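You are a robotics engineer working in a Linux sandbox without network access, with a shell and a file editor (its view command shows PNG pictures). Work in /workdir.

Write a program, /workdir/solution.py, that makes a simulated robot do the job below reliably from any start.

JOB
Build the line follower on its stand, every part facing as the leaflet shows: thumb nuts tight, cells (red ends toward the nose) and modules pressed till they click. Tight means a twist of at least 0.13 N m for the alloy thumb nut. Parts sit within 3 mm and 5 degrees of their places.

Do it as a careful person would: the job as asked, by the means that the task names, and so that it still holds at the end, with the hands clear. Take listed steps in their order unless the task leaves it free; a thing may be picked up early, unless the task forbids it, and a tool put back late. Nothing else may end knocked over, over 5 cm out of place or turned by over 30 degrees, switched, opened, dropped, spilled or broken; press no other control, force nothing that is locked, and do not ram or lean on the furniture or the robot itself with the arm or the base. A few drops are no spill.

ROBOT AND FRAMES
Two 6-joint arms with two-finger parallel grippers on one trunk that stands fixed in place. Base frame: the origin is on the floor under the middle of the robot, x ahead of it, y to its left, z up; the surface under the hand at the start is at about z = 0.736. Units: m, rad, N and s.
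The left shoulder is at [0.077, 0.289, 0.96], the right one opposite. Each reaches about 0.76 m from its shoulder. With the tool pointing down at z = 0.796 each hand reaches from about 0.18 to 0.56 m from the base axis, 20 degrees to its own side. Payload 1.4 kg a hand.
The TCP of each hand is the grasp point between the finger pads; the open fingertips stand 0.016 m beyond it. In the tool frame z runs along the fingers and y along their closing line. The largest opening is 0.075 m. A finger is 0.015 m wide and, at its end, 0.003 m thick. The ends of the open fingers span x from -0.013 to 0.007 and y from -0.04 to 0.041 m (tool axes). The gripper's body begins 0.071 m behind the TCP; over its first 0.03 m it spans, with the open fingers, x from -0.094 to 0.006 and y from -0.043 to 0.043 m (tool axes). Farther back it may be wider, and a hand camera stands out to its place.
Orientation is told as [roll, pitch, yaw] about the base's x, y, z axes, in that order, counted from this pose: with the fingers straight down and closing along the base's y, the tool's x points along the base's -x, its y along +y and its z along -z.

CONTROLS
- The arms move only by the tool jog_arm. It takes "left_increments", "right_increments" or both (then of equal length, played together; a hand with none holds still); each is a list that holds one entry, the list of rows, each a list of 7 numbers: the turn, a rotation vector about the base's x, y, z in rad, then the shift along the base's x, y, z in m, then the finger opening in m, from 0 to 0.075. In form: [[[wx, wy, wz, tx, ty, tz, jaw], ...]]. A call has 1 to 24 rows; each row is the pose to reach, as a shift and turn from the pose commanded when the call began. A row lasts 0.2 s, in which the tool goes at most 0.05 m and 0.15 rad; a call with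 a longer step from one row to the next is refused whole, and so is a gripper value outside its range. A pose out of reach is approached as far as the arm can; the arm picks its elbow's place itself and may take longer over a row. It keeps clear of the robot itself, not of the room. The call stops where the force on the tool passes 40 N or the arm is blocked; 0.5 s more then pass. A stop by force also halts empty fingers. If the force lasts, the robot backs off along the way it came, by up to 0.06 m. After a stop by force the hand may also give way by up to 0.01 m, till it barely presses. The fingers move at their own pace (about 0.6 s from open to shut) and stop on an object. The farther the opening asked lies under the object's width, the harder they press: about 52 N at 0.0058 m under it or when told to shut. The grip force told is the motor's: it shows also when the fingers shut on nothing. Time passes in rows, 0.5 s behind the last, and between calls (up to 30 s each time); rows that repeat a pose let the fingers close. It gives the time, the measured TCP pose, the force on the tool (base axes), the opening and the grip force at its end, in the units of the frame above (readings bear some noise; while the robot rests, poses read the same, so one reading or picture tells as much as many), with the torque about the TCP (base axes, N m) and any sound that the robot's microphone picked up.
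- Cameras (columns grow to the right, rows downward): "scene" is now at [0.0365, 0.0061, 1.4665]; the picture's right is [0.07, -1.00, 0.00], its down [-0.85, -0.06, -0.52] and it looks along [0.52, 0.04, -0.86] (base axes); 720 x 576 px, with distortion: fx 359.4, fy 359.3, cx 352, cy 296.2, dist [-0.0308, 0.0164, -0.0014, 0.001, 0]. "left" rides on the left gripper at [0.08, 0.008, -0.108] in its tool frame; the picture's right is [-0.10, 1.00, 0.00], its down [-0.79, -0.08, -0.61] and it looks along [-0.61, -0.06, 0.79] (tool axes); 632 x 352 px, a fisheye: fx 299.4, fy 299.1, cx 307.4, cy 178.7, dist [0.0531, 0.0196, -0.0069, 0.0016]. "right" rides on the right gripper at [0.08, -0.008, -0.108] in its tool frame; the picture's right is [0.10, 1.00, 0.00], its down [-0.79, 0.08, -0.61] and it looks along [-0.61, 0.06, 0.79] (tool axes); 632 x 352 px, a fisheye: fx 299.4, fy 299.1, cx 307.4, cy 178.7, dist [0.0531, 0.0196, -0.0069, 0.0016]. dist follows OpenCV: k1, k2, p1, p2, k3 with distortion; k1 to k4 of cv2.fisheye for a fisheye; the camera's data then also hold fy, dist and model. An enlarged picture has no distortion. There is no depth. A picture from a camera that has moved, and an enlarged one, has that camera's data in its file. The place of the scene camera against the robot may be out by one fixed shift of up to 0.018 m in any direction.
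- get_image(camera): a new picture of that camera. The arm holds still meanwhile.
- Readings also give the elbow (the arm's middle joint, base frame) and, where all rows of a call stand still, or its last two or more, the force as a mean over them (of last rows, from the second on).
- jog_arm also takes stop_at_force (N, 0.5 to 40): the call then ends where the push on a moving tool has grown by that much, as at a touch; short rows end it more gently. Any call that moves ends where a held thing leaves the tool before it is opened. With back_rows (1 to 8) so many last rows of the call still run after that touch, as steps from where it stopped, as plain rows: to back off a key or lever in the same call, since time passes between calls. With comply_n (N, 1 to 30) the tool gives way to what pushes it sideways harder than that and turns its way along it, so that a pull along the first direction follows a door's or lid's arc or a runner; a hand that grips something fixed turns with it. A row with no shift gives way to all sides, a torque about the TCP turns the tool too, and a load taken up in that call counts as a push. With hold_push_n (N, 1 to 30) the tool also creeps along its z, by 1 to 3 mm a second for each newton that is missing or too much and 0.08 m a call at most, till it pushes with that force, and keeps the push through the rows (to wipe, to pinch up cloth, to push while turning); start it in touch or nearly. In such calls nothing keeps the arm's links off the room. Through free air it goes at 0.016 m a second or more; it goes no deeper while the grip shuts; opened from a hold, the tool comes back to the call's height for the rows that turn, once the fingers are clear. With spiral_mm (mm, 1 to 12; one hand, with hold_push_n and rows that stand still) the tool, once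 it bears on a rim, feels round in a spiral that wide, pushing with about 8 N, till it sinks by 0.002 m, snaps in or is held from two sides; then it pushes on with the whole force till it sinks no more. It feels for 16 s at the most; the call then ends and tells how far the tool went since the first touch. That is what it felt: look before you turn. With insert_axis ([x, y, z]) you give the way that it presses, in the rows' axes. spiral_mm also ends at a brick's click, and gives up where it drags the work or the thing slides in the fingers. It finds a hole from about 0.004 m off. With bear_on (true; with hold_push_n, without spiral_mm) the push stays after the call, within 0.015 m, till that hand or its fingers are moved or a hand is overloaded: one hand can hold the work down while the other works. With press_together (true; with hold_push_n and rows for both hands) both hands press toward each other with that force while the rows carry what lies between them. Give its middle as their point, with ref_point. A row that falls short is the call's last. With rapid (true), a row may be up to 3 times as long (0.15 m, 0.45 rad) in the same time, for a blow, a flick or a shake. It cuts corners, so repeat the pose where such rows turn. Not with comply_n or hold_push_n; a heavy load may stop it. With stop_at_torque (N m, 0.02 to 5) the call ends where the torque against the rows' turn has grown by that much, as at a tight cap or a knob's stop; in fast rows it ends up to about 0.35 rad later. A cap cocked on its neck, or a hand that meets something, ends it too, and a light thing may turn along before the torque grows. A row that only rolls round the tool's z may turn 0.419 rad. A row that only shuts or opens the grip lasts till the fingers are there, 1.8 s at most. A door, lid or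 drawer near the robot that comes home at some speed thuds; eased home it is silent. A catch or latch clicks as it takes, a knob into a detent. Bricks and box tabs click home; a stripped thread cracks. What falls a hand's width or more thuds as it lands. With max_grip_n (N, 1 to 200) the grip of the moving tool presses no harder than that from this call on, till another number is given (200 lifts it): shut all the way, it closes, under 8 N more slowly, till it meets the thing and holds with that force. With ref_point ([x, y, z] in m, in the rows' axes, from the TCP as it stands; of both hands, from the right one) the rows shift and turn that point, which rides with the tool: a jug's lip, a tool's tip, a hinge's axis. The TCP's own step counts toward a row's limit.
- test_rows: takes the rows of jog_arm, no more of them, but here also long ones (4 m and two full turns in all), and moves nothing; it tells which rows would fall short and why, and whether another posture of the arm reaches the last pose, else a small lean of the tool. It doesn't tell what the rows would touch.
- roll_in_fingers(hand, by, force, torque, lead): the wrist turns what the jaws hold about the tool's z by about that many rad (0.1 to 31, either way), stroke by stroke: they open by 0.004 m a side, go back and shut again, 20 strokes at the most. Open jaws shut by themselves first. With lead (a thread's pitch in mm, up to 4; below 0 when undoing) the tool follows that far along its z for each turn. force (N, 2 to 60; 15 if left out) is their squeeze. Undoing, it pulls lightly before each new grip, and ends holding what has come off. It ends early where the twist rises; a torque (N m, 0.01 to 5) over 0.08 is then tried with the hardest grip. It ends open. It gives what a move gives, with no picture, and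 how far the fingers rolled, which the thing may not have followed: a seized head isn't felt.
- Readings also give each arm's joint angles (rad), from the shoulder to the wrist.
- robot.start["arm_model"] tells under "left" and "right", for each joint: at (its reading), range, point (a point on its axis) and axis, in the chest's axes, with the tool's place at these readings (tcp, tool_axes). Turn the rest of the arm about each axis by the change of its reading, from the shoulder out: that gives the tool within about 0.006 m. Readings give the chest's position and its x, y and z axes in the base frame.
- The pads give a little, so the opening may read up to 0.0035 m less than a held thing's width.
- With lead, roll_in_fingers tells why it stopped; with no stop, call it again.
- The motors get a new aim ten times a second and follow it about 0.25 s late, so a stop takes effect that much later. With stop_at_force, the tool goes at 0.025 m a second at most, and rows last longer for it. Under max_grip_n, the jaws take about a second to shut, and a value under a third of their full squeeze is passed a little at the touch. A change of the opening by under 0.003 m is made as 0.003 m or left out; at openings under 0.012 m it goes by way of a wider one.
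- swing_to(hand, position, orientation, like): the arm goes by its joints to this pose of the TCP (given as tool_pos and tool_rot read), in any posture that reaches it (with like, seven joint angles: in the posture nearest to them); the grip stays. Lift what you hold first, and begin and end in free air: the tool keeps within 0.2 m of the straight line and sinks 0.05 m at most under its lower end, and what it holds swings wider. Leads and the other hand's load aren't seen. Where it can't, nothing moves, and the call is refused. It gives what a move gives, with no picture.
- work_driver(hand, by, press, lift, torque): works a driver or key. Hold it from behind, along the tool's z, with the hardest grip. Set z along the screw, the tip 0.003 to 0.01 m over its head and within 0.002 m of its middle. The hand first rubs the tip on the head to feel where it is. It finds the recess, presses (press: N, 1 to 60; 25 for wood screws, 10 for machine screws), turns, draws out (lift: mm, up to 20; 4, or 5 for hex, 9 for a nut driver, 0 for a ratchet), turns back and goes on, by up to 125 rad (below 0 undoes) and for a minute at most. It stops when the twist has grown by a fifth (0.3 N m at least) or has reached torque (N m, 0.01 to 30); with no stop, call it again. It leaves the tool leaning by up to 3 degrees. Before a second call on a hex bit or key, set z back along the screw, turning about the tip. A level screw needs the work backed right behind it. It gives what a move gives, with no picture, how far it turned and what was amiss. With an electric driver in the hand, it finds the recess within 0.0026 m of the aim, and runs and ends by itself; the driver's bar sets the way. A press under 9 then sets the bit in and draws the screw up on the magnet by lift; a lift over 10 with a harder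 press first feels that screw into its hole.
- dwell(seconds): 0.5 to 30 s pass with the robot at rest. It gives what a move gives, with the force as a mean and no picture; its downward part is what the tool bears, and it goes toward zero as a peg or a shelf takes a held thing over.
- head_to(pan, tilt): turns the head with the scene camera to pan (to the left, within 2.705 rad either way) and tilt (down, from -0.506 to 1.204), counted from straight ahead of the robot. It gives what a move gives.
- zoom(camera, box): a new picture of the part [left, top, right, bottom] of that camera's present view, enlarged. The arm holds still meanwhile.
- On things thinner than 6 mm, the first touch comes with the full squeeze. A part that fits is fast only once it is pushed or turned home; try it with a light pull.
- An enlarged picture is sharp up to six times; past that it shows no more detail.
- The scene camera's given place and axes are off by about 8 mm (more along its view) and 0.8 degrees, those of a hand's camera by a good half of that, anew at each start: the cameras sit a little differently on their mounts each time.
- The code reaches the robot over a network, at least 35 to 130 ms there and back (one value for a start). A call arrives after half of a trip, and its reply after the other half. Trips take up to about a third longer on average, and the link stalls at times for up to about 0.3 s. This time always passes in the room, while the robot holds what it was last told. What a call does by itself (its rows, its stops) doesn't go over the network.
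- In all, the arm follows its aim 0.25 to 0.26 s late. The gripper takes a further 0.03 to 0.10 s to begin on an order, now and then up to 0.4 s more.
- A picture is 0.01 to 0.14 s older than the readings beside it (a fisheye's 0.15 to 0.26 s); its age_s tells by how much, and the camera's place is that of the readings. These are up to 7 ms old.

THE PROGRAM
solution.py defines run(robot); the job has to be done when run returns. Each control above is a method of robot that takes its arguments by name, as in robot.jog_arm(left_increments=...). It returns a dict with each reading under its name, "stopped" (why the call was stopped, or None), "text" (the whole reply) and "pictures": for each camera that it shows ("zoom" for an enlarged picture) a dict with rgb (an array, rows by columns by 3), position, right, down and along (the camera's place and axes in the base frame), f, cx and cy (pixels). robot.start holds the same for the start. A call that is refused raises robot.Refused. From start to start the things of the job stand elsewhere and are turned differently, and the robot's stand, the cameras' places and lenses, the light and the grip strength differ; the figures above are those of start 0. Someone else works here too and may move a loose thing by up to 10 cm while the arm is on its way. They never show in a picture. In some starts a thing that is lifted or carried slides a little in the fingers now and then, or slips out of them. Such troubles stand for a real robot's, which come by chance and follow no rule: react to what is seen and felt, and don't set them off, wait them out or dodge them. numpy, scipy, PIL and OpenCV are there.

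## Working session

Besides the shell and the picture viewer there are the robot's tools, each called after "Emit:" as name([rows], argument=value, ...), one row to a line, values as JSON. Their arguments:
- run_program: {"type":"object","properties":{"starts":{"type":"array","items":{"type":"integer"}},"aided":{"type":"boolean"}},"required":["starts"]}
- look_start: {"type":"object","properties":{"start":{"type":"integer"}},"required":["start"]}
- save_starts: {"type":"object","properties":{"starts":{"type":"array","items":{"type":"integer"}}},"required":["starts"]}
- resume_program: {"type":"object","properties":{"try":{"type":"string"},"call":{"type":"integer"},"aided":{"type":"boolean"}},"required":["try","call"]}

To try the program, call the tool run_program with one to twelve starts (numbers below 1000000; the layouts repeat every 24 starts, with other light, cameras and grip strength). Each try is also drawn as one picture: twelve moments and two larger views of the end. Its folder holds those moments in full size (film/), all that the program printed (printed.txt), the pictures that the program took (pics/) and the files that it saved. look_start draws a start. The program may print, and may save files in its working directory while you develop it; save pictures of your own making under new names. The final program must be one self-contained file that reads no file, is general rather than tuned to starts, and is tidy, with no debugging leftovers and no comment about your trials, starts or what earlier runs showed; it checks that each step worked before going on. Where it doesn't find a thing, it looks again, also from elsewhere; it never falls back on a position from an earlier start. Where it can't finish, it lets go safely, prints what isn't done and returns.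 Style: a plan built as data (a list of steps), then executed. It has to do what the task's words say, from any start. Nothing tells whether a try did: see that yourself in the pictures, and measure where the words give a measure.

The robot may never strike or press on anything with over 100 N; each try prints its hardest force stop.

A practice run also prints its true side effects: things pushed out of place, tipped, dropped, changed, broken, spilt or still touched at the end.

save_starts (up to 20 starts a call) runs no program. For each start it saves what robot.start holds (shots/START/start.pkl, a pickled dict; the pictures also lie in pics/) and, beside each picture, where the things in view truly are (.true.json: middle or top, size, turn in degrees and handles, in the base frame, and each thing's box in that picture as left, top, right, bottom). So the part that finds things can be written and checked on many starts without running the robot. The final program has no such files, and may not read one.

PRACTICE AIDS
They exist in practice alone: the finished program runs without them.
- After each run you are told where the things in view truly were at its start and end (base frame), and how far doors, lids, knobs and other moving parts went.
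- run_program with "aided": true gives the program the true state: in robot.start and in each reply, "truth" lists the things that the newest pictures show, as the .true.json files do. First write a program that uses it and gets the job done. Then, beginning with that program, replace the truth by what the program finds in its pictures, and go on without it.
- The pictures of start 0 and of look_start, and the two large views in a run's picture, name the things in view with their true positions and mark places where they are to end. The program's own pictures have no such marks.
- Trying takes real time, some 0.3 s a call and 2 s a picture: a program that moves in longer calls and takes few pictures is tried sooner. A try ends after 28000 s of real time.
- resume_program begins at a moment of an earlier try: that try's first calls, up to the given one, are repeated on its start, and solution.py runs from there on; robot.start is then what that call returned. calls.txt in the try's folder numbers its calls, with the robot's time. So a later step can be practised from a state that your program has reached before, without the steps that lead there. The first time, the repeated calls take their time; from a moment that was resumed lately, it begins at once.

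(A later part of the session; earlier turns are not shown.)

Emit:
run_program(starts=[184,185,186,187,188,189,190,191])

```text
start 184: the program ran to its end; ended at 1473 s after 801 calls; force stops 0; side effects: none; picture: runs/075_start184/film.png
truly, at the start (base frame, m): drive unit middle [0.615, 0.276, 0.784], turned -102.0 degrees; drive unit middle [0.593, 0.179, 0.784], turned -102.0 degrees; clamp bar middle [0.595, 0.36, 0.766], turned -103.0 degrees; upper deck middle [0.534, -0.308, 0.768], turned -103.0 degrees; lithium cell middle [0.509, 0.324, 0.76], turned 91.0 degrees; line sensor middle [0.611, -0.15, 0.758], turned -175.0 degrees; lithium cell middle [0.505, 0.19, 0.76], turned -103.0 degrees; line sensor middle [0.378, 0.04, 0.746], turned 4.0 degrees; alloy thumb nut middle [0.476, -0.213, 0.757], turned -103.0 degrees; alloy thumb nut middle [0.448, 0.067, 0.757], turned 166.0 degrees; alloy thumb nut middle [0.408, -0.398, 0.757], turned -156.0 degrees; controller board middle [0.403, -0.503, 0.746], turned -85.0 degrees; driver module middle [0.517, -0.458, 0.76], turned -166.0 degrees; buzzer module middle [0.616, -0.364, 0.761], turned 136.0 degrees; range sensor middle [0.355, -0.291, 0.759], turned -19.0 degrees
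truly, at the end (base frame, m): drive unit middle [0.545, -0.149, 0.788], turned 78.0 degrees; drive unit middle [0.465, -0.132, 0.787], turned -102.0 degrees; clamp bar middle [0.505, -0.141, 0.803], turned -99.0 degrees; upper deck middle [0.526, -0.04, 0.81], turned -102.0 degrees; lithium cell middle [0.509, -0.037, 0.786], turned -103.0 degrees; line sensor middle [0.581, 0.076, 0.785], turned -102.0 degrees; lithium cell middle [0.543, -0.044, 0.786], turned -102.0 degrees; line sensor middle [0.525, 0.089, 0.785], turned -102.0 degrees; alloy thumb nut middle [0.505, -0.14, 0.812], turned 168.0 degrees; alloy thumb nut middle [0.539, 0.018, 0.814], turned -92.0 degrees; alloy thumb nut middle [0.514, -0.099, 0.814], turned -47.0 degrees; controller board middle [0.52, -0.069, 0.818], turned -102.0 degrees; driver module middle [0.527, -0.038, 0.82], turned -102.0 degrees; buzzer module middle [0.533, -0.01, 0.82], turned 78.0 degrees; range sensor middle [0.545, 0.047, 0.793], turned -102.0 degrees

start 185: the program ran to its end; ended at 1688 s after 872 calls; force stops 0; side effects: none; picture: runs/075_start185/film.png
truly, at the start (base frame, m): drive unit middle [0.581, 0.223, 0.785], turned -97.0 degrees; drive unit middle [0.569, 0.124, 0.785], turned -97.0 degrees; clamp bar middle [0.554, 0.304, 0.767], turned -97.0 degrees; upper deck middle [0.554, -0.366, 0.769], turned -97.0 degrees; lithium cell middle [0.372, -0.049, 0.75], turned 90.0 degrees; line sensor middle [0.427, -0.254, 0.759], turned -97.0 degrees; lithium cell middle [0.48, 0.127, 0.762], turned -97.0 degrees; line sensor middle [0.324, -0.307, 0.747], turned -129.0 degrees; alloy thumb nut middle [0.644, -0.079, 0.758], turned 74.0 degrees; alloy thumb nut middle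 [0.312, -0.419, 0.746], turned 65.0 degrees; alloy thumb nut middle [0.348, -0.45, 0.758], turned 158.0 degrees; controller board middle [0.388, -0.532, 0.747], turned 70.0 degrees; driver module middle [0.447, -0.489, 0.761], turned -150.0 degrees; buzzer module middle [0.329, -0.282, 0.748], turned -124.0 degrees; range sensor middle [0.493, -0.559, 0.748], turned -68.0 degrees; robot chassis middle [0.524, -0.089, 0.79], turned -97.0 degrees
truly, at the end (base frame, m): drive unit middle [0.549, -0.207, 0.789], turned 82.0 degrees; drive unit middle [0.469, -0.197, 0.789], turned -97.0 degrees; clamp bar middle [0.508, -0.202, 0.804], turned 82.0 degrees; upper deck middle [0.521, -0.1, 0.811], turned -97.0 degrees; lithium cell middle [0.539, -0.103, 0.788], turned -97.0 degrees; line sensor middle [0.567, 0.021, 0.786], turned 83.0 degrees; lithium cell middle [0.505, -0.098, 0.788], turned -97.0 degrees; line sensor middle [0.509, 0.028, 0.786], turned -97.0 degrees; alloy thumb nut middle [0.509, -0.202, 0.813], turned -134.0 degrees; alloy thumb nut middle [0.514, -0.16, 0.815], turned 25.0 degrees; alloy thumb nut middle [0.53, -0.041, 0.815], turned 176.0 degrees; controller board middle [0.517, -0.129, 0.819], turned -97.0 degrees; driver module middle [0.522, -0.098, 0.821], turned -97.0 degrees; buzzer module middle [0.525, -0.07, 0.821], turned -97.0 degrees; range sensor middle [0.533, -0.011, 0.794], turned -97.0 degrees

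start 186: the program ran to its end; ended at 2042 s after 956 calls; force stops 0; side effects: none; picture: runs/075_start186/film.png
truly, at the start (base frame, m): drive unit middle [0.469, 0.491, 0.787], turned -79.0 degrees; drive unit middle [0.488, 0.393, 0.787], turned -79.0 degrees; clamp bar middle [0.417, 0.56, 0.769], turned -79.0 degrees; upper deck middle [0.629, -0.076, 0.771], turned -79.0 degrees; lithium cell middle [0.351, 0.619, 0.751], turned -133.0 degrees; line sensor middle [0.633, 0.134, 0.761], turned -172.0 degrees; lithium cell middle [0.403, 0.368, 0.763], turned -79.0 degrees; line sensor middle [0.621, -0.236, 0.761], turned 69.0 degrees; alloy thumb nut middle [0.487, -0.041, 0.76], turned -87.0 degrees; alloy thumb nut middle [0.43, -0.071, 0.76], turned -68.0 degrees; alloy thumb nut middle [0.677, -0.194, 0.76], turned 18.0 degrees; controller board middle [0.443, -0.281, 0.749], turned -35.0 degrees; driver module middle [0.71, -0.123, 0.763], turned -165.0 degrees; buzzer module middle [0.418, -0.23, 0.751], turned -109.0 degrees; range sensor middle [0.373, 0.022, 0.75], turned 13.0 degrees; robot chassis middle [0.513, 0.177, 0.791], turned -79.0 degrees
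truly, at the end (base frame, m): drive unit middle [0.575, 0.073, 0.791], turned 101.0 degrees; drive unit middle [0.494, 0.057, 0.79], turned -79.0 degrees; clamp bar middle [0.534, 0.065, 0.806], turned -78.0 degrees; upper deck middle [0.515, 0.166, 0.813], turned -79.0 degrees; lithium cell middle [0.498, 0.162, 0.789], turned -79.0 degrees; line sensor middle [0.519, 0.294, 0.788], turned 101.0 degrees; lithium cell middle [0.532, 0.169, 0.789], turned -79.0 degrees; line sensor middle [0.462, 0.283, 0.788], turned -79.0 degrees; alloy thumb nut middle [0.503, 0.224, 0.817], turned -120.0 degrees; alloy thumb nut middle [0.534, 0.065, 0.815], turned 118.0 degrees; alloy thumb nut middle [0.526, 0.106, 0.817], turned 81.0 degrees; controller board middle [0.52, 0.137, 0.821], turned -80.0 degrees; driver module middle [0.514, 0.168, 0.823], turned -79.0 degrees; buzzer module middle [0.509, 0.196, 0.823], turned 100.0 degrees; range sensor middle [0.498, 0.254, 0.796], turned -79.0 degrees

start 187: the program ran to its end; ended at 1601 s after 875 calls; force stops 0; side effects: none; picture: runs/075_start187/film.png
truly, at the start (base frame, m): drive unit middle [0.461, 0.467, 0.784], turned -82.0 degrees; drive unit middle [0.475, 0.368, 0.784], turned -82.0 degrees; clamp bar middle [0.413, 0.538, 0.767], turned -82.0 degrees; upper deck middle [0.59, -0.109, 0.768], turned -82.0 degrees; lithium cell middle [0.372, 0.183, 0.761], turned -124.0 degrees; line sensor middle [0.611, 0.001, 0.759], turned -172.0 degrees; lithium cell middle [0.381, 0.295, 0.761], turned -72.0 degrees; line sensor middle [0.336, 0.063, 0.747], turned 38.0 degrees; alloy thumb nut middle [0.605, 0.05, 0.758], turned -119.0 degrees; alloy thumb nut middle [0.403,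 -0.037, 0.758], turned 5.0 degrees; alloy thumb nut middle [0.659, -0.079, 0.758], turned 143.0 degrees; controller board middle [0.674, -0.179, 0.759], turned -93.0 degrees; driver module middle [0.494, -0.203, 0.761], turned -109.0 degrees; buzzer module middle [0.417, -0.138, 0.761], turned -149.0 degrees; range sensor middle [0.596, -0.289, 0.753], turned -96.0 degrees; robot chassis middle [0.488, 0.15, 0.789], turned -82.0 degrees
truly, at the end (base frame, m): drive unit middle [0.544, 0.043, 0.788], turned 97.0 degrees; drive unit middle [0.463, 0.032, 0.788], turned -82.0 degrees; clamp bar middle [0.503, 0.038, 0.803], turned -81.0 degrees; upper deck middle [0.49, 0.139, 0.81], turned -82.0 degrees; lithium cell middle [0.507, 0.141, 0.787], turned -82.0 degrees; line sensor middle [0.501, 0.267, 0.785], turned 98.0 degrees; lithium cell middle [0.472, 0.136, 0.787], turned -83.0 degrees; line sensor middle [0.444, 0.26, 0.785], turned -82.0 degrees; alloy thumb nut middle [0.503, 0.038, 0.812], turned 139.0 degrees; alloy thumb nut middle [0.481, 0.198, 0.815], turned -50.0 degrees; alloy thumb nut middle [0.498, 0.079, 0.815], turned 175.0 degrees; controller board middle [0.493, 0.11, 0.818], turned -82.0 degrees; driver module middle [0.49, 0.141, 0.82], turned -83.0 degrees; buzzer module middle [0.486, 0.17, 0.82], turned -83.0 degrees; range sensor middle [0.477, 0.228, 0.794], turned -82.0 degrees

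start 188: the program ran to its end; ended at 1926 s after 1010 calls; force stops 0; side effects: none; picture: runs/075_start188/film.png
truly, at the start (base frame, m): drive unit middle [0.472, 0.401, 0.775], turned -79.0 degrees; drive unit middle [0.49, 0.303, 0.775], turned -79.0 degrees; clamp bar middle [0.421, 0.47, 0.758], turned -80.0 degrees; upper deck middle [0.625, -0.168, 0.759], turned -80.0 degrees; lithium cell middle [0.338, 0.34, 0.752], turned -139.0 degrees; line sensor middle [0.63, 0.119, 0.75], turned 119.0 degrees; lithium cell middle [0.404, 0.279, 0.752], turned -80.0 degrees; line sensor middle [0.415, -0.251, 0.738], turned -153.0 degrees; alloy thumb nut middle [0.659, 0.024, 0.749], turned 35.0 degrees; alloy thumb nut middle [0.3, -0.251, 0.737], turned 133.0 degrees; alloy thumb nut middle [0.663, -0.384, 0.737], turned 174.0 degrees; controller board middle [0.496, -0.381, 0.738], turned -16.0 degrees; driver module middle [0.514, -0.174, 0.752], turned -180.0 degrees; buzzer module middle [0.687, -0.267, 0.752], turned 170.0 degrees; range sensor middle [0.559, -0.257, 0.751], turned -36.0 degrees; robot chassis middle [0.512, 0.086, 0.78], turned -80.0 degrees
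truly, at the end (base frame, m): drive unit middle [0.574, -0.019, 0.779], turned 101.0 degrees; drive unit middle [0.494, -0.033, 0.779], turned -79.0 degrees; clamp bar middle [0.534, -0.026, 0.794], turned -80.0 degrees; upper deck middle [0.514, 0.074, 0.801], turned -79.0 degrees; lithium cell middle [0.497, 0.071, 0.778], turned -79.0 degrees; line sensor middle [0.519, 0.204, 0.776], turned -79.0 degrees; lithium cell middle [0.531, 0.078, 0.778], turned -80.0 degrees; line sensor middle [0.462, 0.193, 0.776], turned 101.0 degrees; alloy thumb nut middle [0.533, -0.026, 0.803], turned -72.0 degrees; alloy thumb nut middle [0.503, 0.133, 0.806], turned 136.0 degrees; alloy thumb nut middle [0.526, 0.015, 0.806], turned 163.0 degrees; controller board middle [0.519, 0.045, 0.809], turned -79.0 degrees; driver module middle [0.514, 0.076, 0.811], turned -79.0 degrees; buzzer module middle [0.509, 0.104, 0.811], turned -80.0 degrees; range sensor middle [0.497, 0.163, 0.785], turned -80.0 degrees

start 189: the program ran to its end; ended at 1511 s after 812 calls; force stops 0; side effects: none; picture: runs/075_start189/film.png
truly, at the start (base frame, m): drive unit middle [0.456, 0.486, 0.785], turned -78.0 degrees; drive unit middle [0.477, 0.388, 0.785], turned -78.0 degrees; clamp bar middle [0.404, 0.554, 0.768], turned -78.0 degrees; upper deck middle [0.623, -0.08, 0.769], turned -78.0 degrees; lithium cell middle [0.325, 0.255, 0.756], turned 165.0 degrees; line sensor middle [0.478, -0.025, 0.76], turned 161.0 degrees; lithium cell middle [0.568, 0.357, 0.762], turned -62.0 degrees; line sensor middle [0.363, 0.018, 0.748], turned -79.0 degrees; alloy thumb nut middle [0.433, 0.071, 0.759], turned 100.0 degrees; alloy thumb nut middle [0.325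, 0.192, 0.747], turned -2.0 degrees; alloy thumb nut middle [0.575, -0.222, 0.759], turned -170.0 degrees; driver module middle [0.634, -0.267, 0.75], turned -156.0 degrees; buzzer module middle [0.372, 0.054, 0.75], turned 83.0 degrees; range sensor middle [0.387, -0.072, 0.749], turned -22.0 degrees; robot chassis middle [0.504, 0.172, 0.79], turned -78.0 degrees; robot board middle [0.616, 0.195, 0.761], turned -78.0 degrees
truly, at the end (base frame, m): drive unit middle [0.566, 0.068, 0.789], turned 102.0 degrees; drive unit middle [0.487, 0.052, 0.789], turned -78.0 degrees; clamp bar middle [0.527, 0.061, 0.804], turned -76.0 degrees; upper deck middle [0.506, 0.161, 0.811], turned -79.0 degrees; lithium cell middle [0.489, 0.157, 0.788], turned -78.0 degrees; line sensor middle [0.509, 0.29, 0.787], turned 102.0 degrees; lithium cell middle [0.523, 0.164, 0.788], turned -79.0 degrees; line sensor middle [0.453, 0.278, 0.787], turned -78.0 degrees; alloy thumb nut middle [0.494, 0.219, 0.816], turned 91.0 degrees; alloy thumb nut middle [0.526, 0.061, 0.813], turned -108.0 degrees; alloy thumb nut middle [0.518, 0.102, 0.816], turned -82.0 degrees; controller board middle [0.511, 0.132, 0.819], turned -79.0 degrees; driver module middle [0.506, 0.163, 0.821], turned -80.0 degrees; buzzer module middle [0.5, 0.191, 0.822], turned 101.0 degrees; range sensor middle [0.488, 0.249, 0.795], turned -79.0 degrees

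start 190: the program ran to its end; ended at 1588 s after 830 calls; force stops 0; side effects: none; picture: runs/075_start190/film.png
truly, at the start (base frame, m): drive unit middle [0.503, 0.325, 0.786], turned -83.0 degrees; drive unit middle [0.515, 0.226, 0.786], turned -83.0 degrees; clamp bar middle [0.457, 0.397, 0.768], turned -83.0 degrees; upper deck middle [0.622, -0.253, 0.77], turned -83.0 degrees; lithium cell middle [0.378, 0.373, 0.763], turned 111.0 degrees; line sensor middle [0.471, -0.175, 0.761], turned -83.0 degrees; lithium cell middle [0.428, 0.207, 0.763], turned -83.0 degrees; line sensor middle [0.497, -0.473, 0.749], turned 124.0 degrees; alloy thumb nut middle [0.659, -0.065, 0.759], turned -131.0 degrees; alloy thumb nut middle [0.711, -0.223, 0.759], turned 149.0 degrees; alloy thumb nut middle [0.325, -0.032, 0.747], turned 124.0 degrees; controller board middle [0.569, -0.452, 0.748], turned -53.0 degrees; driver module middle [0.413, -0.065, 0.763], turned 1.0 degrees; buzzer module middle [0.679, -0.393, 0.763], turned -94.0 degrees; range sensor middle [0.382, -0.203, 0.75], turned -119.0 degrees
truly, at the end (base frame, m): drive unit middle [0.579, -0.1, 0.79], turned 97.0 degrees; drive unit middle [0.498, -0.109, 0.79], turned -83.0 degrees; clamp bar middle [0.539, -0.104, 0.805], turned 97.0 degrees; upper deck middle [0.526, -0.002, 0.812], turned -83.0 degrees; lithium cell middle [0.544, -0.001, 0.789], turned -83.0 degrees; line sensor middle [0.54, 0.126, 0.787], turned 97.0 degrees; lithium cell middle [0.509, -0.005, 0.789], turned -83.0 degrees; line sensor middle [0.482, 0.119, 0.787], turned 97.0 degrees; alloy thumb nut middle [0.519, 0.057, 0.816], turned 4.0 degrees; alloy thumb nut middle [0.533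, -0.063, 0.816], turned -130.0 degrees; alloy thumb nut middle [0.538, -0.104, 0.814], turned 41.0 degrees; controller board middle [0.529, -0.031, 0.82], turned -83.0 degrees; driver module middle [0.526, 0.0, 0.822], turned -83.0 degrees; buzzer module middle [0.522, 0.028, 0.822], turned -83.0 degrees; range sensor middle [0.515, 0.086, 0.796], turned -83.0 degrees

start 191: the program ran to its end; ended at 1641 s after 886 calls; force stops 0; side effects: none; picture: runs/075_start191/film.png
truly, at the start (base frame, m): drive unit middle [0.518, 0.399, 0.779], turned -89.0 degrees; drive unit middle [0.519, 0.299, 0.779], turned -89.0 degrees; clamp bar middle [0.48, 0.475, 0.761], turned -89.0 degrees; upper deck middle [0.572, -0.189, 0.763], turned -89.0 degrees; lithium cell middle [0.393, 0.357, 0.756], turned -66.0 degrees; line sensor middle [0.41, -0.03, 0.754], turned 4.0 degrees; lithium cell middle [0.613, 0.074, 0.756], turned 179.0 degrees; line sensor middle [0.397, 0.184, 0.754], turned 55.0 degrees; alloy thumb nut middle [0.418, -0.099, 0.752], turned 62.0 degrees; alloy thumb nut middle [0.438, -0.29, 0.752], turned -30.0 degrees; alloy thumb nut middle [0.385, -0.261, 0.752], turned -42.0 degrees; controller board middle [0.593, -0.307, 0.754], turned 137.0 degrees; driver module middle [0.391, -0.369, 0.744], turned 90.0 degrees; buzzer module middle [0.643, -0.191, 0.756], turned 131.0 degrees; range sensor middle [0.457, -0.36, 0.749], turned -97.0 degrees; robot chassis middle [0.504, 0.082, 0.784], turned -89.0 degrees
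truly, at the end (base frame, m): drive unit middle [0.546, -0.032, 0.783], turned 90.0 degrees; drive unit middle [0.464, -0.033, 0.783], turned -89.0 degrees; clamp bar middle [0.505, -0.033, 0.798], turned -90.0 degrees; upper deck middle [0.504, 0.069, 0.805], turned -89.0 degrees; lithium cell middle [0.521, 0.07, 0.782], turned -90.0 degrees; line sensor middle [0.473, 0.195, 0.78], turned 91.0 degrees; lithium cell middle [0.486, 0.069, 0.782], turned -90.0 degrees; line sensor middle [0.531, 0.196, 0.78], turned -89.0 degrees; alloy thumb nut middle [0.503, 0.13, 0.809], turned 41.0 degrees; alloy thumb nut middle [0.504, 0.01, 0.809], turned 123.0 degrees; alloy thumb nut middle [0.505, -0.032, 0.807], turned -74.0 degrees; controller board middle [0.504, 0.04, 0.813], turned -89.0 degrees; driver module middle [0.504, 0.071, 0.815], turned -90.0 degrees; buzzer module middle [0.503, 0.1, 0.815], turned -89.0 degrees; range sensor middle [0.503, 0.16, 0.789], turned -89.0 degrees
```

```bash
cd /workdir; for s in 184 185 186 187 188 189 190 191; do echo "== $s: $(cat runs/075_start$s/printed.txt | head -5)"; done; ls runs/075_start184
```

```text
== 184: 
== 185: 
== 186: 
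== 187: 
== 188: 
== 189: 
== 190: 
== 191: 
calls.txt
film
film.png
pics
printed.txt
solution.py
```

View /workdir/runs/075_start186/film.png

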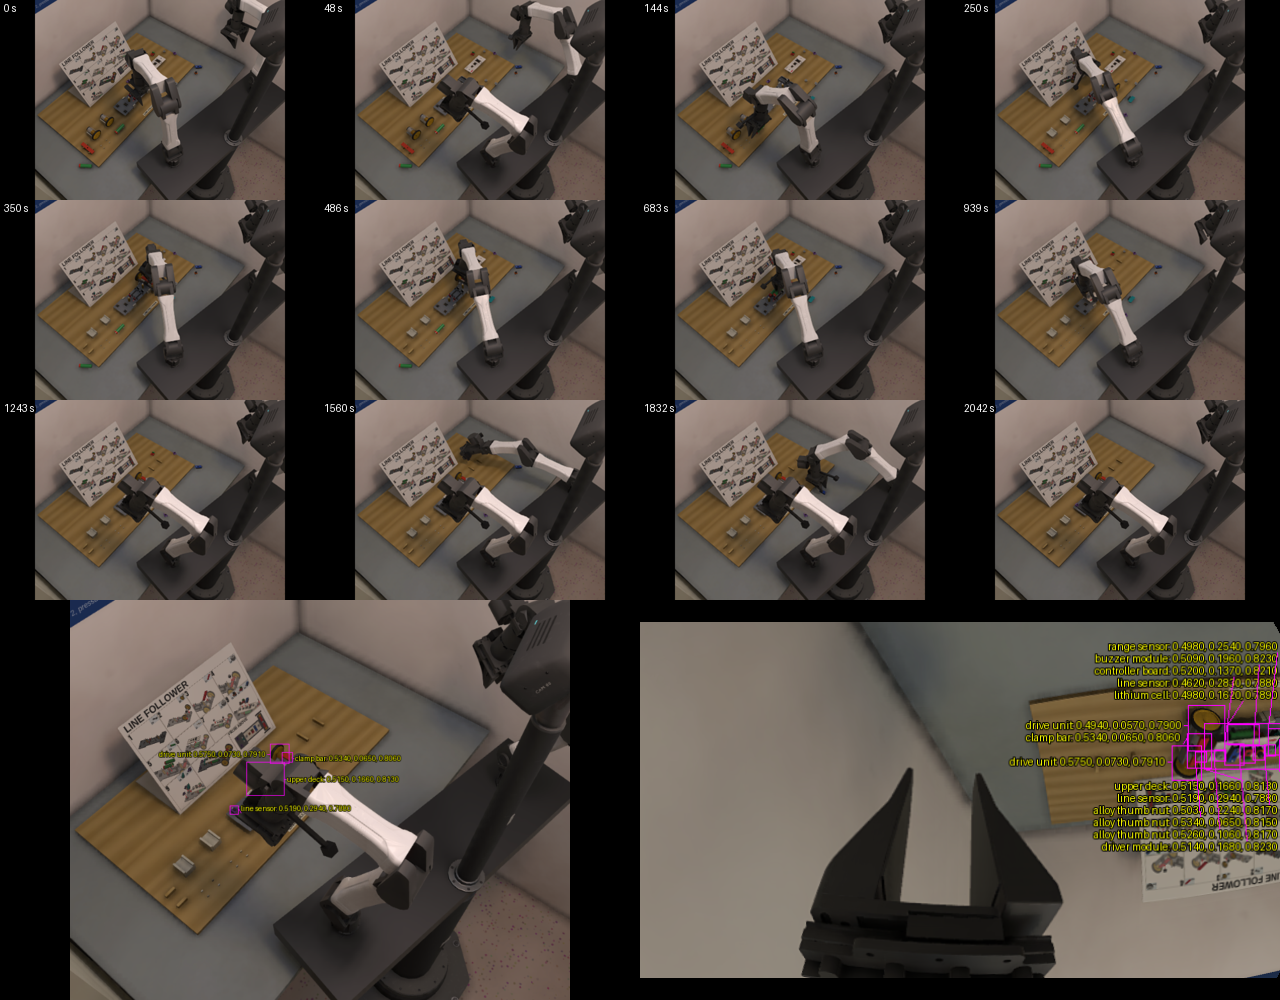

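```bash
cd /workdir; cmp solution.py final_075.py && echo same; ls runs | tail -3
```

```text
same
075_start189
075_start190
075_start191
```

Emit:
run_program(starts=[192,193,194,195,196,197,198,199])

```text
start 192: the program ran to its end; ended at 1792 s after 966 calls; force stops 0; side effects: none; picture: runs/076_start192/film.png
truly, at the start (base frame, m): drive unit middle [0.437, 0.402, 0.781], turned -76.0 degrees; drive unit middle [0.461, 0.305, 0.781], turned -76.0 degrees; clamp bar middle [0.382, 0.468, 0.763], turned -76.0 degrees; upper deck middle [0.623, -0.157, 0.765], turned -76.0 degrees; lithium cell middle [0.336, 0.262, 0.758], turned 105.0 degrees; line sensor middle [0.605, 0.036, 0.755], turned 65.0 degrees; lithium cell middle [0.63, 0.097, 0.758], turned 100.0 degrees; line sensor middle [0.55, -0.288, 0.755], turned 10.0 degrees; alloy thumb nut middle [0.515, -0.072, 0.754], turned 22.0 degrees; alloy thumb nut middle [0.316, -0.049, 0.742], turned -24.0 degrees; alloy thumb nut middle [0.386, 0.021, 0.754], turned 14.0 degrees; controller board middle [0.372, -0.087, 0.743], turned -89.0 degrees; driver module middle [0.671, -0.334, 0.745], turned 149.0 degrees; buzzer module middle [0.49, -0.379, 0.746], turned 16.0 degrees; range sensor middle [0.581, -0.344, 0.752], turned -76.0 degrees; robot chassis middle [0.495, 0.09, 0.786], turned -76.0 degrees
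truly, at the end (base frame, m): drive unit middle [0.562, -0.011, 0.785], turned 104.0 degrees; drive unit middle [0.484, -0.03, 0.785], turned -76.0 degrees; clamp bar middle [0.522, -0.02, 0.8], turned -79.0 degrees; upper deck middle [0.498, 0.079, 0.807], turned -76.0 degrees; lithium cell middle [0.515, 0.083, 0.784], turned -76.0 degrees; line sensor middle [0.496, 0.208, 0.782], turned 104.0 degrees; lithium cell middle [0.481, 0.075, 0.784], turned -76.0 degrees; line sensor middle [0.44, 0.194, 0.782], turned -76.0 degrees; alloy thumb nut middle [0.513, 0.021, 0.811], turned -12.0 degrees; alloy thumb nut middle [0.523, -0.02, 0.809], turned -76.0 degrees; alloy thumb nut middle [0.484, 0.137, 0.811], turned -46.0 degrees; controller board middle [0.505, 0.051, 0.815], turned -76.0 degrees; driver module middle [0.498, 0.081, 0.817], turned -75.0 degrees; buzzer module middle [0.49, 0.109, 0.817], turned 105.0 degrees; range sensor middle [0.476, 0.166, 0.79], turned -76.0 degrees

start 193: the program ran to its end; ended at 1211 s after 698 calls; force stops 0; side effects: none; picture: runs/076_start193/film.png
truly, at the start (base frame, m): drive unit middle [0.531, 0.173, 0.78], turned -95.0 degrees; drive unit middle [0.523, 0.074, 0.78], turned -95.0 degrees; clamp bar middle [0.5, 0.253, 0.762], turned -95.0 degrees; upper deck middle [0.529, -0.417, 0.764], turned -95.0 degrees; lithium cell middle [0.316, -0.122, 0.745], turned -66.0 degrees; line sensor middle [0.462, -0.322, 0.755], turned 100.0 degrees; lithium cell middle [0.434, 0.073, 0.757], turned -95.0 degrees; line sensor middle [0.31, -0.255, 0.743], turned 23.0 degrees; alloy thumb nut middle [0.401, -0.109, 0.753], turned -14.0 degrees; alloy thumb nut middle [0.435, -0.511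, 0.753], turned 27.0 degrees; alloy thumb nut middle [0.49, -0.533, 0.753], turned -79.0 degrees; controller board middle [0.347, -0.426, 0.755], turned 17.0 degrees; driver module middle [0.381, -0.239, 0.757], turned 103.0 degrees; buzzer module middle [0.587, -0.466, 0.757], turned 25.0 degrees; range sensor middle [0.482, -0.618, 0.743], turned 57.0 degrees; robot chassis middle [0.487, -0.141, 0.785], turned -95.0 degrees
truly, at the end (base frame, m): drive unit middle [0.518, -0.259, 0.784], turned 85.0 degrees; drive unit middle [0.437, -0.252, 0.784], turned -95.0 degrees; clamp bar middle [0.477, -0.255, 0.799], turned 85.0 degrees; upper deck middle [0.486, -0.153, 0.806], turned -95.0 degrees; lithium cell middle [0.503, -0.155, 0.783], turned -95.0 degrees; line sensor middle [0.467, -0.025, 0.781], turned 84.0 degrees; lithium cell middle [0.468, -0.152, 0.783], turned -95.0 degrees; line sensor middle [0.525, -0.03, 0.781], turned -94.0 degrees; alloy thumb nut middle [0.48, -0.213, 0.81], turned -38.0 degrees; alloy thumb nut middle [0.477, -0.255, 0.808], turned 169.0 degrees; alloy thumb nut middle [0.491, -0.094, 0.81], turned 85.0 degrees; controller board middle [0.483, -0.182, 0.814], turned -94.0 degrees; driver module middle [0.486, -0.151, 0.816], turned -96.0 degrees; buzzer module middle [0.489, -0.122, 0.816], turned 84.0 degrees; range sensor middle [0.493, -0.064, 0.79], turned -95.0 degrees; robot chassis middle [0.487, -0.141, 0.785], turned -95.0 degrees

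start 194: the program ran to its end; ended at 1234 s after 681 calls; force stops 0; side effects: none; picture: runs/076_start194/film.png
truly, at the start (base frame, m): drive unit middle [0.548, 0.145, 0.787], turned -98.0 degrees; drive unit middle [0.534, 0.046, 0.787], turned -98.0 degrees; clamp bar middle [0.521, 0.227, 0.77], turned -98.0 degrees; upper deck middle [0.514, -0.444, 0.771], turned -98.0 degrees; lithium cell middle [0.385, -0.081, 0.764], turned 44.0 degrees; line sensor middle [0.595, -0.193, 0.762], turned 132.0 degrees; lithium cell middle [0.445, 0.05, 0.764], turned -98.0 degrees; line sensor middle [0.43, -0.532, 0.762], turned 71.0 degrees; alloy thumb nut middle [0.586, -0.352, 0.761], turned -173.0 degrees; alloy thumb nut middle [0.223, -0.404, 0.749], turned 89.0 degrees; alloy thumb nut middle [0.386, -0.559, 0.761], turned -111.0 degrees; controller board middle [0.298, -0.295, 0.75], turned -63.0 degrees; driver module middle [0.475, -0.587, 0.764], turned 131.0 degrees; buzzer module middle [0.364, -0.516, 0.764], turned 80.0 degrees; range sensor middle [0.596, -0.501, 0.763], turned -33.0 degrees
truly, at the end (base frame, m): drive unit middle [0.51, -0.285, 0.791], turned 82.0 degrees; drive unit middle [0.43, -0.274, 0.791], turned -98.0 degrees; clamp bar middle [0.47, -0.279, 0.806], turned -98.0 degrees; upper deck middle [0.485, -0.178, 0.813], turned -98.0 degrees; lithium cell middle [0.502, -0.181, 0.79], turned -98.0 degrees; line sensor middle [0.532, -0.058, 0.789], turned 82.0 degrees; lithium cell middle [0.468, -0.176, 0.79], turned -99.0 degrees; line sensor middle [0.474, -0.049, 0.789], turned 82.0 degrees; alloy thumb nut middle [0.494, -0.119, 0.818], turned 14.0 degrees; alloy thumb nut middle [0.476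, -0.237, 0.818], turned 50.0 degrees; alloy thumb nut middle [0.47, -0.279, 0.815], turned 66.0 degrees; controller board middle [0.48, -0.207, 0.821], turned -98.0 degrees; driver module middle [0.485, -0.176, 0.823], turned -98.0 degrees; buzzer module middle [0.489, -0.147, 0.824], turned -98.0 degrees; range sensor middle [0.498, -0.089, 0.797], turned -99.0 degrees; robot chassis middle [0.487, -0.166, 0.792], turned -98.0 degrees

start 195: the program ran to its end; ended at 1717 s after 965 calls; force stops 0; side effects: none; picture: runs/076_start195/film.png
truly, at the start (base frame, m): drive unit middle [0.613, 0.167, 0.779], turned -99.0 degrees; drive unit middle [0.597, 0.068, 0.779], turned -99.0 degrees; clamp bar middle [0.589, 0.249, 0.762], turned -100.0 degrees; upper deck middle [0.562, -0.421, 0.763], turned -100.0 degrees; lithium cell middle [0.462, 0.108, 0.756], turned 84.0 degrees; line sensor middle [0.44, -0.304, 0.754], turned -100.0 degrees; lithium cell middle [0.675, -0.029, 0.756], turned -163.0 degrees; line sensor middle [0.66, -0.434, 0.754], turned 24.0 degrees; alloy thumb nut middle [0.573, -0.316, 0.753], turned 71.0 degrees; alloy thumb nut middle [0.361, -0.529, 0.753], turned -5.0 degrees; alloy thumb nut middle [0.44, -0.609, 0.741], turned 149.0 degrees; controller board middle [0.411, -0.352, 0.754], turned -96.0 degrees; driver module middle [0.355, -0.573, 0.744], turned 112.0 degrees; buzzer module middle [0.501, -0.38, 0.756], turned -14.0 degrees; range sensor middle [0.316, -0.498, 0.743], turned 132.0 degrees; robot chassis middle [0.543, -0.143, 0.784], turned -100.0 degrees
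truly, at the end (base frame, m): drive unit middle [0.565, -0.263, 0.783], turned 80.0 degrees; drive unit middle [0.485, -0.249, 0.783], turned -100.0 degrees; clamp bar middle [0.525, -0.256, 0.798], turned -99.0 degrees; upper deck middle [0.542, -0.155, 0.805], turned -99.0 degrees; lithium cell middle [0.524, -0.153, 0.782], turned -100.0 degrees; line sensor middle [0.591, -0.036, 0.78], turned -100.0 degrees; lithium cell middle [0.559, -0.158, 0.782], turned -100.0 degrees; line sensor middle [0.534, -0.026, 0.78], turned -100.0 degrees; alloy thumb nut middle [0.532, -0.215, 0.81], turned 68.0 degrees; alloy thumb nut middle [0.525, -0.256, 0.807], turned -132.0 degrees; alloy thumb nut middle [0.551, -0.096, 0.81], turned 129.0 degrees; controller board middle [0.537, -0.184, 0.813], turned -99.0 degrees; driver module middle [0.542, -0.153, 0.815], turned -100.0 degrees; buzzer module middle [0.547, -0.125, 0.815], turned 81.0 degrees; range sensor middle [0.556, -0.067, 0.789], turned -99.0 degrees

start 196: the program ran to its end; ended at 1470 s after 773 calls; force stops 0; side effects: none; picture: runs/076_start196/film.png
truly, at the start (base frame, m): drive unit middle [0.498, 0.417, 0.792], turned -83.0 degrees; drive unit middle [0.51, 0.317, 0.792], turned -83.0 degrees; clamp bar middle [0.452, 0.489, 0.775], turned -83.0 degrees; upper deck middle [0.613, -0.162, 0.776], turned -83.0 degrees; lithium cell middle [0.395, 0.561, 0.757], turned 138.0 degrees; line sensor middle [0.43, 0.038, 0.767], turned -167.0 degrees; lithium cell middle [0.423, 0.299, 0.769], turned -83.0 degrees; line sensor middle [0.376, -0.014, 0.755], turned -110.0 degrees; alloy thumb nut middle [0.643, -0.054, 0.766], turned 178.0 degrees; alloy thumb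 nut middle [0.54, -0.364, 0.754], turned -123.0 degrees; alloy thumb nut middle [0.502, -0.262, 0.766], turned 56.0 degrees; controller board middle [0.415, -0.303, 0.755], turned 0.0 degrees; driver module middle [0.631, -0.281, 0.769], turned -55.0 degrees; buzzer module middle [0.459, -0.313, 0.769], turned 0.0 degrees; range sensor middle [0.387, -0.254, 0.756], turned -99.0 degrees; robot chassis middle [0.517, 0.1, 0.797], turned -83.0 degrees
truly, at the end (base frame, m): drive unit middle [0.571, -0.009, 0.796], turned 96.0 degrees; drive unit middle [0.49, -0.018, 0.796], turned -83.0 degrees; clamp bar middle [0.531, -0.014, 0.811], turned -85.0 degrees; upper deck middle [0.519, 0.088, 0.818], turned -83.0 degrees; lithium cell middle [0.536, 0.09, 0.795], turned -83.0 degrees; line sensor middle [0.475, 0.209, 0.793], turned 96.0 degrees; lithium cell middle [0.501, 0.086, 0.795], turned -83.0 degrees; line sensor middle [0.533, 0.216, 0.793], turned 97.0 degrees; alloy thumb nut middle [0.512, 0.147, 0.823], turned 176.0 degrees; alloy thumb nut middle [0.526, 0.028, 0.823], turned 138.0 degrees; alloy thumb nut middle [0.531, -0.014, 0.82], turned -145.0 degrees; controller board middle [0.522, 0.059, 0.826], turned -84.0 degrees; driver module middle [0.518, 0.09, 0.828], turned -84.0 degrees; buzzer module middle [0.515, 0.119, 0.828], turned 97.0 degrees; range sensor middle [0.508, 0.177, 0.802], turned -83.0 degrees

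start 197: the program ran to its end; ended at 1448 s after 777 calls; force stops 0; side effects: none; picture: runs/076_start197/film.png
truly, at the start (base frame, m): drive unit middle [0.511, 0.385, 0.788], turned -87.0 degrees; drive unit middle [0.516, 0.285, 0.788], turned -87.0 degrees; clamp bar middle [0.47, 0.46, 0.771], turned -87.0 degrees; upper deck middle [0.586, -0.201, 0.773], turned -87.0 degrees; lithium cell middle [0.374, 0.367, 0.765], turned 135.0 degrees; line sensor middle [0.643, -0.069, 0.763], turned -170.0 degrees; lithium cell middle [0.607, 0.117, 0.765], turned 60.0 degrees; line sensor middle [0.45, -0.265, 0.763], turned 32.0 degrees; alloy thumb nut middle [0.636, -0.109, 0.762], turned -32.0 degrees; alloy thumb nut middle [0.366, -0.11, 0.75], turned 22.0 degrees; alloy thumb nut middle [0.526, -0.395, 0.75], turned 18.0 degrees; controller board middle [0.502, -0.226, 0.763], turned -167.0 degrees; driver module middle [0.587, -0.312, 0.765], turned -141.0 degrees; buzzer module middle [0.324, -0.287, 0.752], turned 39.0 degrees; range sensor middle [0.422, -0.366, 0.764], turned -97.0 degrees; robot chassis middle [0.508, 0.067, 0.793], turned -87.0 degrees
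truly, at the end (base frame, m): drive unit middle [0.555, -0.045, 0.792], turned 93.0 degrees; drive unit middle [0.473, -0.048, 0.792], turned -87.0 degrees; clamp bar middle [0.514, -0.046, 0.808], turned -87.0 degrees; upper deck middle [0.509, 0.055, 0.815], turned -87.0 degrees; lithium cell middle [0.491, 0.054, 0.791], turned -87.0 degrees; line sensor middle [0.531, 0.183, 0.79], turned 93.0 degrees; lithium cell middle [0.526, 0.056, 0.791], turned -87.0 degrees; line sensor middle [0.473, 0.18, 0.79], turned -86.0 degrees; alloy thumb nut middle [0.512, -0.005, 0.819], turned -34.0 degrees; alloy thumb nut middle [0.506, 0.115, 0.819], turned 8.0 degrees; alloy thumb nut middle [0.514, -0.047, 0.817], turned 46.0 degrees; controller board middle [0.51, 0.026, 0.823], turned -87.0 degrees; driver module middle [0.509, 0.057, 0.825], turned -87.0 degrees; buzzer module middle [0.507, 0.086, 0.825], turned -87.0 degrees; range sensor middle [0.504, 0.145, 0.798], turned -87.0 degrees

start 198: the program ran to its end; ended at 1636 s after 902 calls; force stops 0; side effects: none; picture: runs/076_start198/film.png
truly, at the start (base frame, m): drive unit middle [0.523, 0.401, 0.782], turned -85.0 degrees; drive unit middle [0.532, 0.301, 0.782], turned -85.0 degrees; clamp bar middle [0.479, 0.474, 0.764], turned -85.0 degrees; upper deck middle [0.621, -0.181, 0.766], turned -85.0 degrees; lithium cell middle [0.402, 0.137, 0.758], turned 81.0 degrees; line sensor middle [0.474, -0.114, 0.756], turned 27.0 degrees; lithium cell middle [0.61, 0.29, 0.758], turned 107.0 degrees; line sensor middle [0.398, -0.135, 0.744], turned -136.0 degrees; alloy thumb nut middle [0.65, -0.039, 0.755], turned -162.0 degrees; alloy thumb nut middle [0.377, -0.009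, 0.743], turned -70.0 degrees; alloy thumb nut middle [0.444, -0.034, 0.755], turned -1.0 degrees; controller board middle [0.487, -0.351, 0.756], turned -112.0 degrees; driver module middle [0.534, -0.251, 0.758], turned 23.0 degrees; buzzer module middle [0.521, -0.166, 0.759], turned -117.0 degrees; range sensor middle [0.465, -0.221, 0.757], turned 144.0 degrees
truly, at the end (base frame, m): drive unit middle [0.583, -0.027, 0.786], turned 95.0 degrees; drive unit middle [0.502, -0.033, 0.785], turned -85.0 degrees; clamp bar middle [0.542, -0.03, 0.801], turned -87.0 degrees; upper deck middle [0.534, 0.072, 0.808], turned -86.0 degrees; lithium cell middle [0.552, 0.073, 0.784], turned -85.0 degrees; line sensor middle [0.495, 0.195, 0.783], turned -85.0 degrees; lithium cell middle [0.517, 0.07, 0.784], turned -86.0 degrees; line sensor middle [0.553, 0.2, 0.783], turned -85.0 degrees; alloy thumb nut middle [0.543, -0.03, 0.81], turned -38.0 degrees; alloy thumb nut middle [0.529, 0.131, 0.812], turned -104.0 degrees; alloy thumb nut middle [0.539, 0.012, 0.812], turned -56.0 degrees; controller board middle [0.536, 0.043, 0.816], turned -86.0 degrees; driver module middle [0.534, 0.074, 0.818], turned -86.0 degrees; buzzer module middle [0.532, 0.103, 0.818], turned 94.0 degrees; range sensor middle [0.527, 0.161, 0.791], turned -85.0 degrees

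start 199: the program ran to its end; ended at 1581 s after 864 calls; force stops 0; side effects: none; picture: runs/076_start199/film.png
truly, at the start (base frame, m): drive unit middle [0.455, 0.394, 0.78], turned -76.0 degrees; drive unit middle [0.478, 0.296, 0.78], turned -76.0 degrees; clamp bar middle [0.4, 0.46, 0.763], turned -77.0 degrees; upper deck middle [0.637, -0.168, 0.764], turned -77.0 degrees; lithium cell middle [0.355, 0.231, 0.757], turned 75.0 degrees; line sensor middle [0.641, 0.039, 0.755], turned -125.0 degrees; lithium cell middle [0.393, 0.268, 0.757], turned -77.0 degrees; line sensor middle [0.334, 0.078, 0.743], turned 69.0 degrees; alloy thumb nut middle [0.549, -0.125, 0.754], turned 1.0 degrees; alloy thumb nut middle [0.598, -0.375, 0.744], turned 79.0 degrees; alloy thumb nut middle [0.402, -0.163, 0.742], turned 131.0 degrees; controller board middle [0.603, -0.29, 0.755], turned -7.0 degrees; driver module middle [0.511, -0.377, 0.745], turned -80.0 degrees; buzzer module middle [0.464, -0.381, 0.745], turned 148.0 degrees; range sensor middle [0.658, -0.351, 0.744], turned 62.0 degrees; robot chassis middle [0.511, 0.081, 0.785], turned -77.0 degrees
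truly, at the end (base frame, m): drive unit middle [0.576, -0.02, 0.784], turned 103.0 degrees; drive unit middle [0.497, -0.039, 0.784], turned -77.0 degrees; clamp bar middle [0.536, -0.029, 0.799], turned -77.0 degrees; upper deck middle [0.514, 0.069, 0.806], turned -77.0 degrees; lithium cell middle [0.496, 0.066, 0.783], turned -77.0 degrees; line sensor middle [0.512, 0.199, 0.781], turned -77.0 degrees; lithium cell middle [0.53, 0.074, 0.783], turned -77.0 degrees; line sensor middle [0.456, 0.186, 0.781], turned 103.0 degrees; alloy thumb nut middle [0.537, -0.03, 0.808], turned -124.0 degrees; alloy thumb nut middle [0.527, 0.011, 0.811], turned 40.0 degrees; alloy thumb nut middle [0.499, 0.128, 0.811], turned -163.0 degrees; controller board middle [0.52, 0.041, 0.814], turned -78.0 degrees; driver module middle [0.513, 0.071, 0.816], turned -77.0 degrees; buzzer module middle [0.507, 0.1, 0.816], turned -77.0 degrees; range sensor middle [0.492, 0.157, 0.79], turned -77.0 degrees
```

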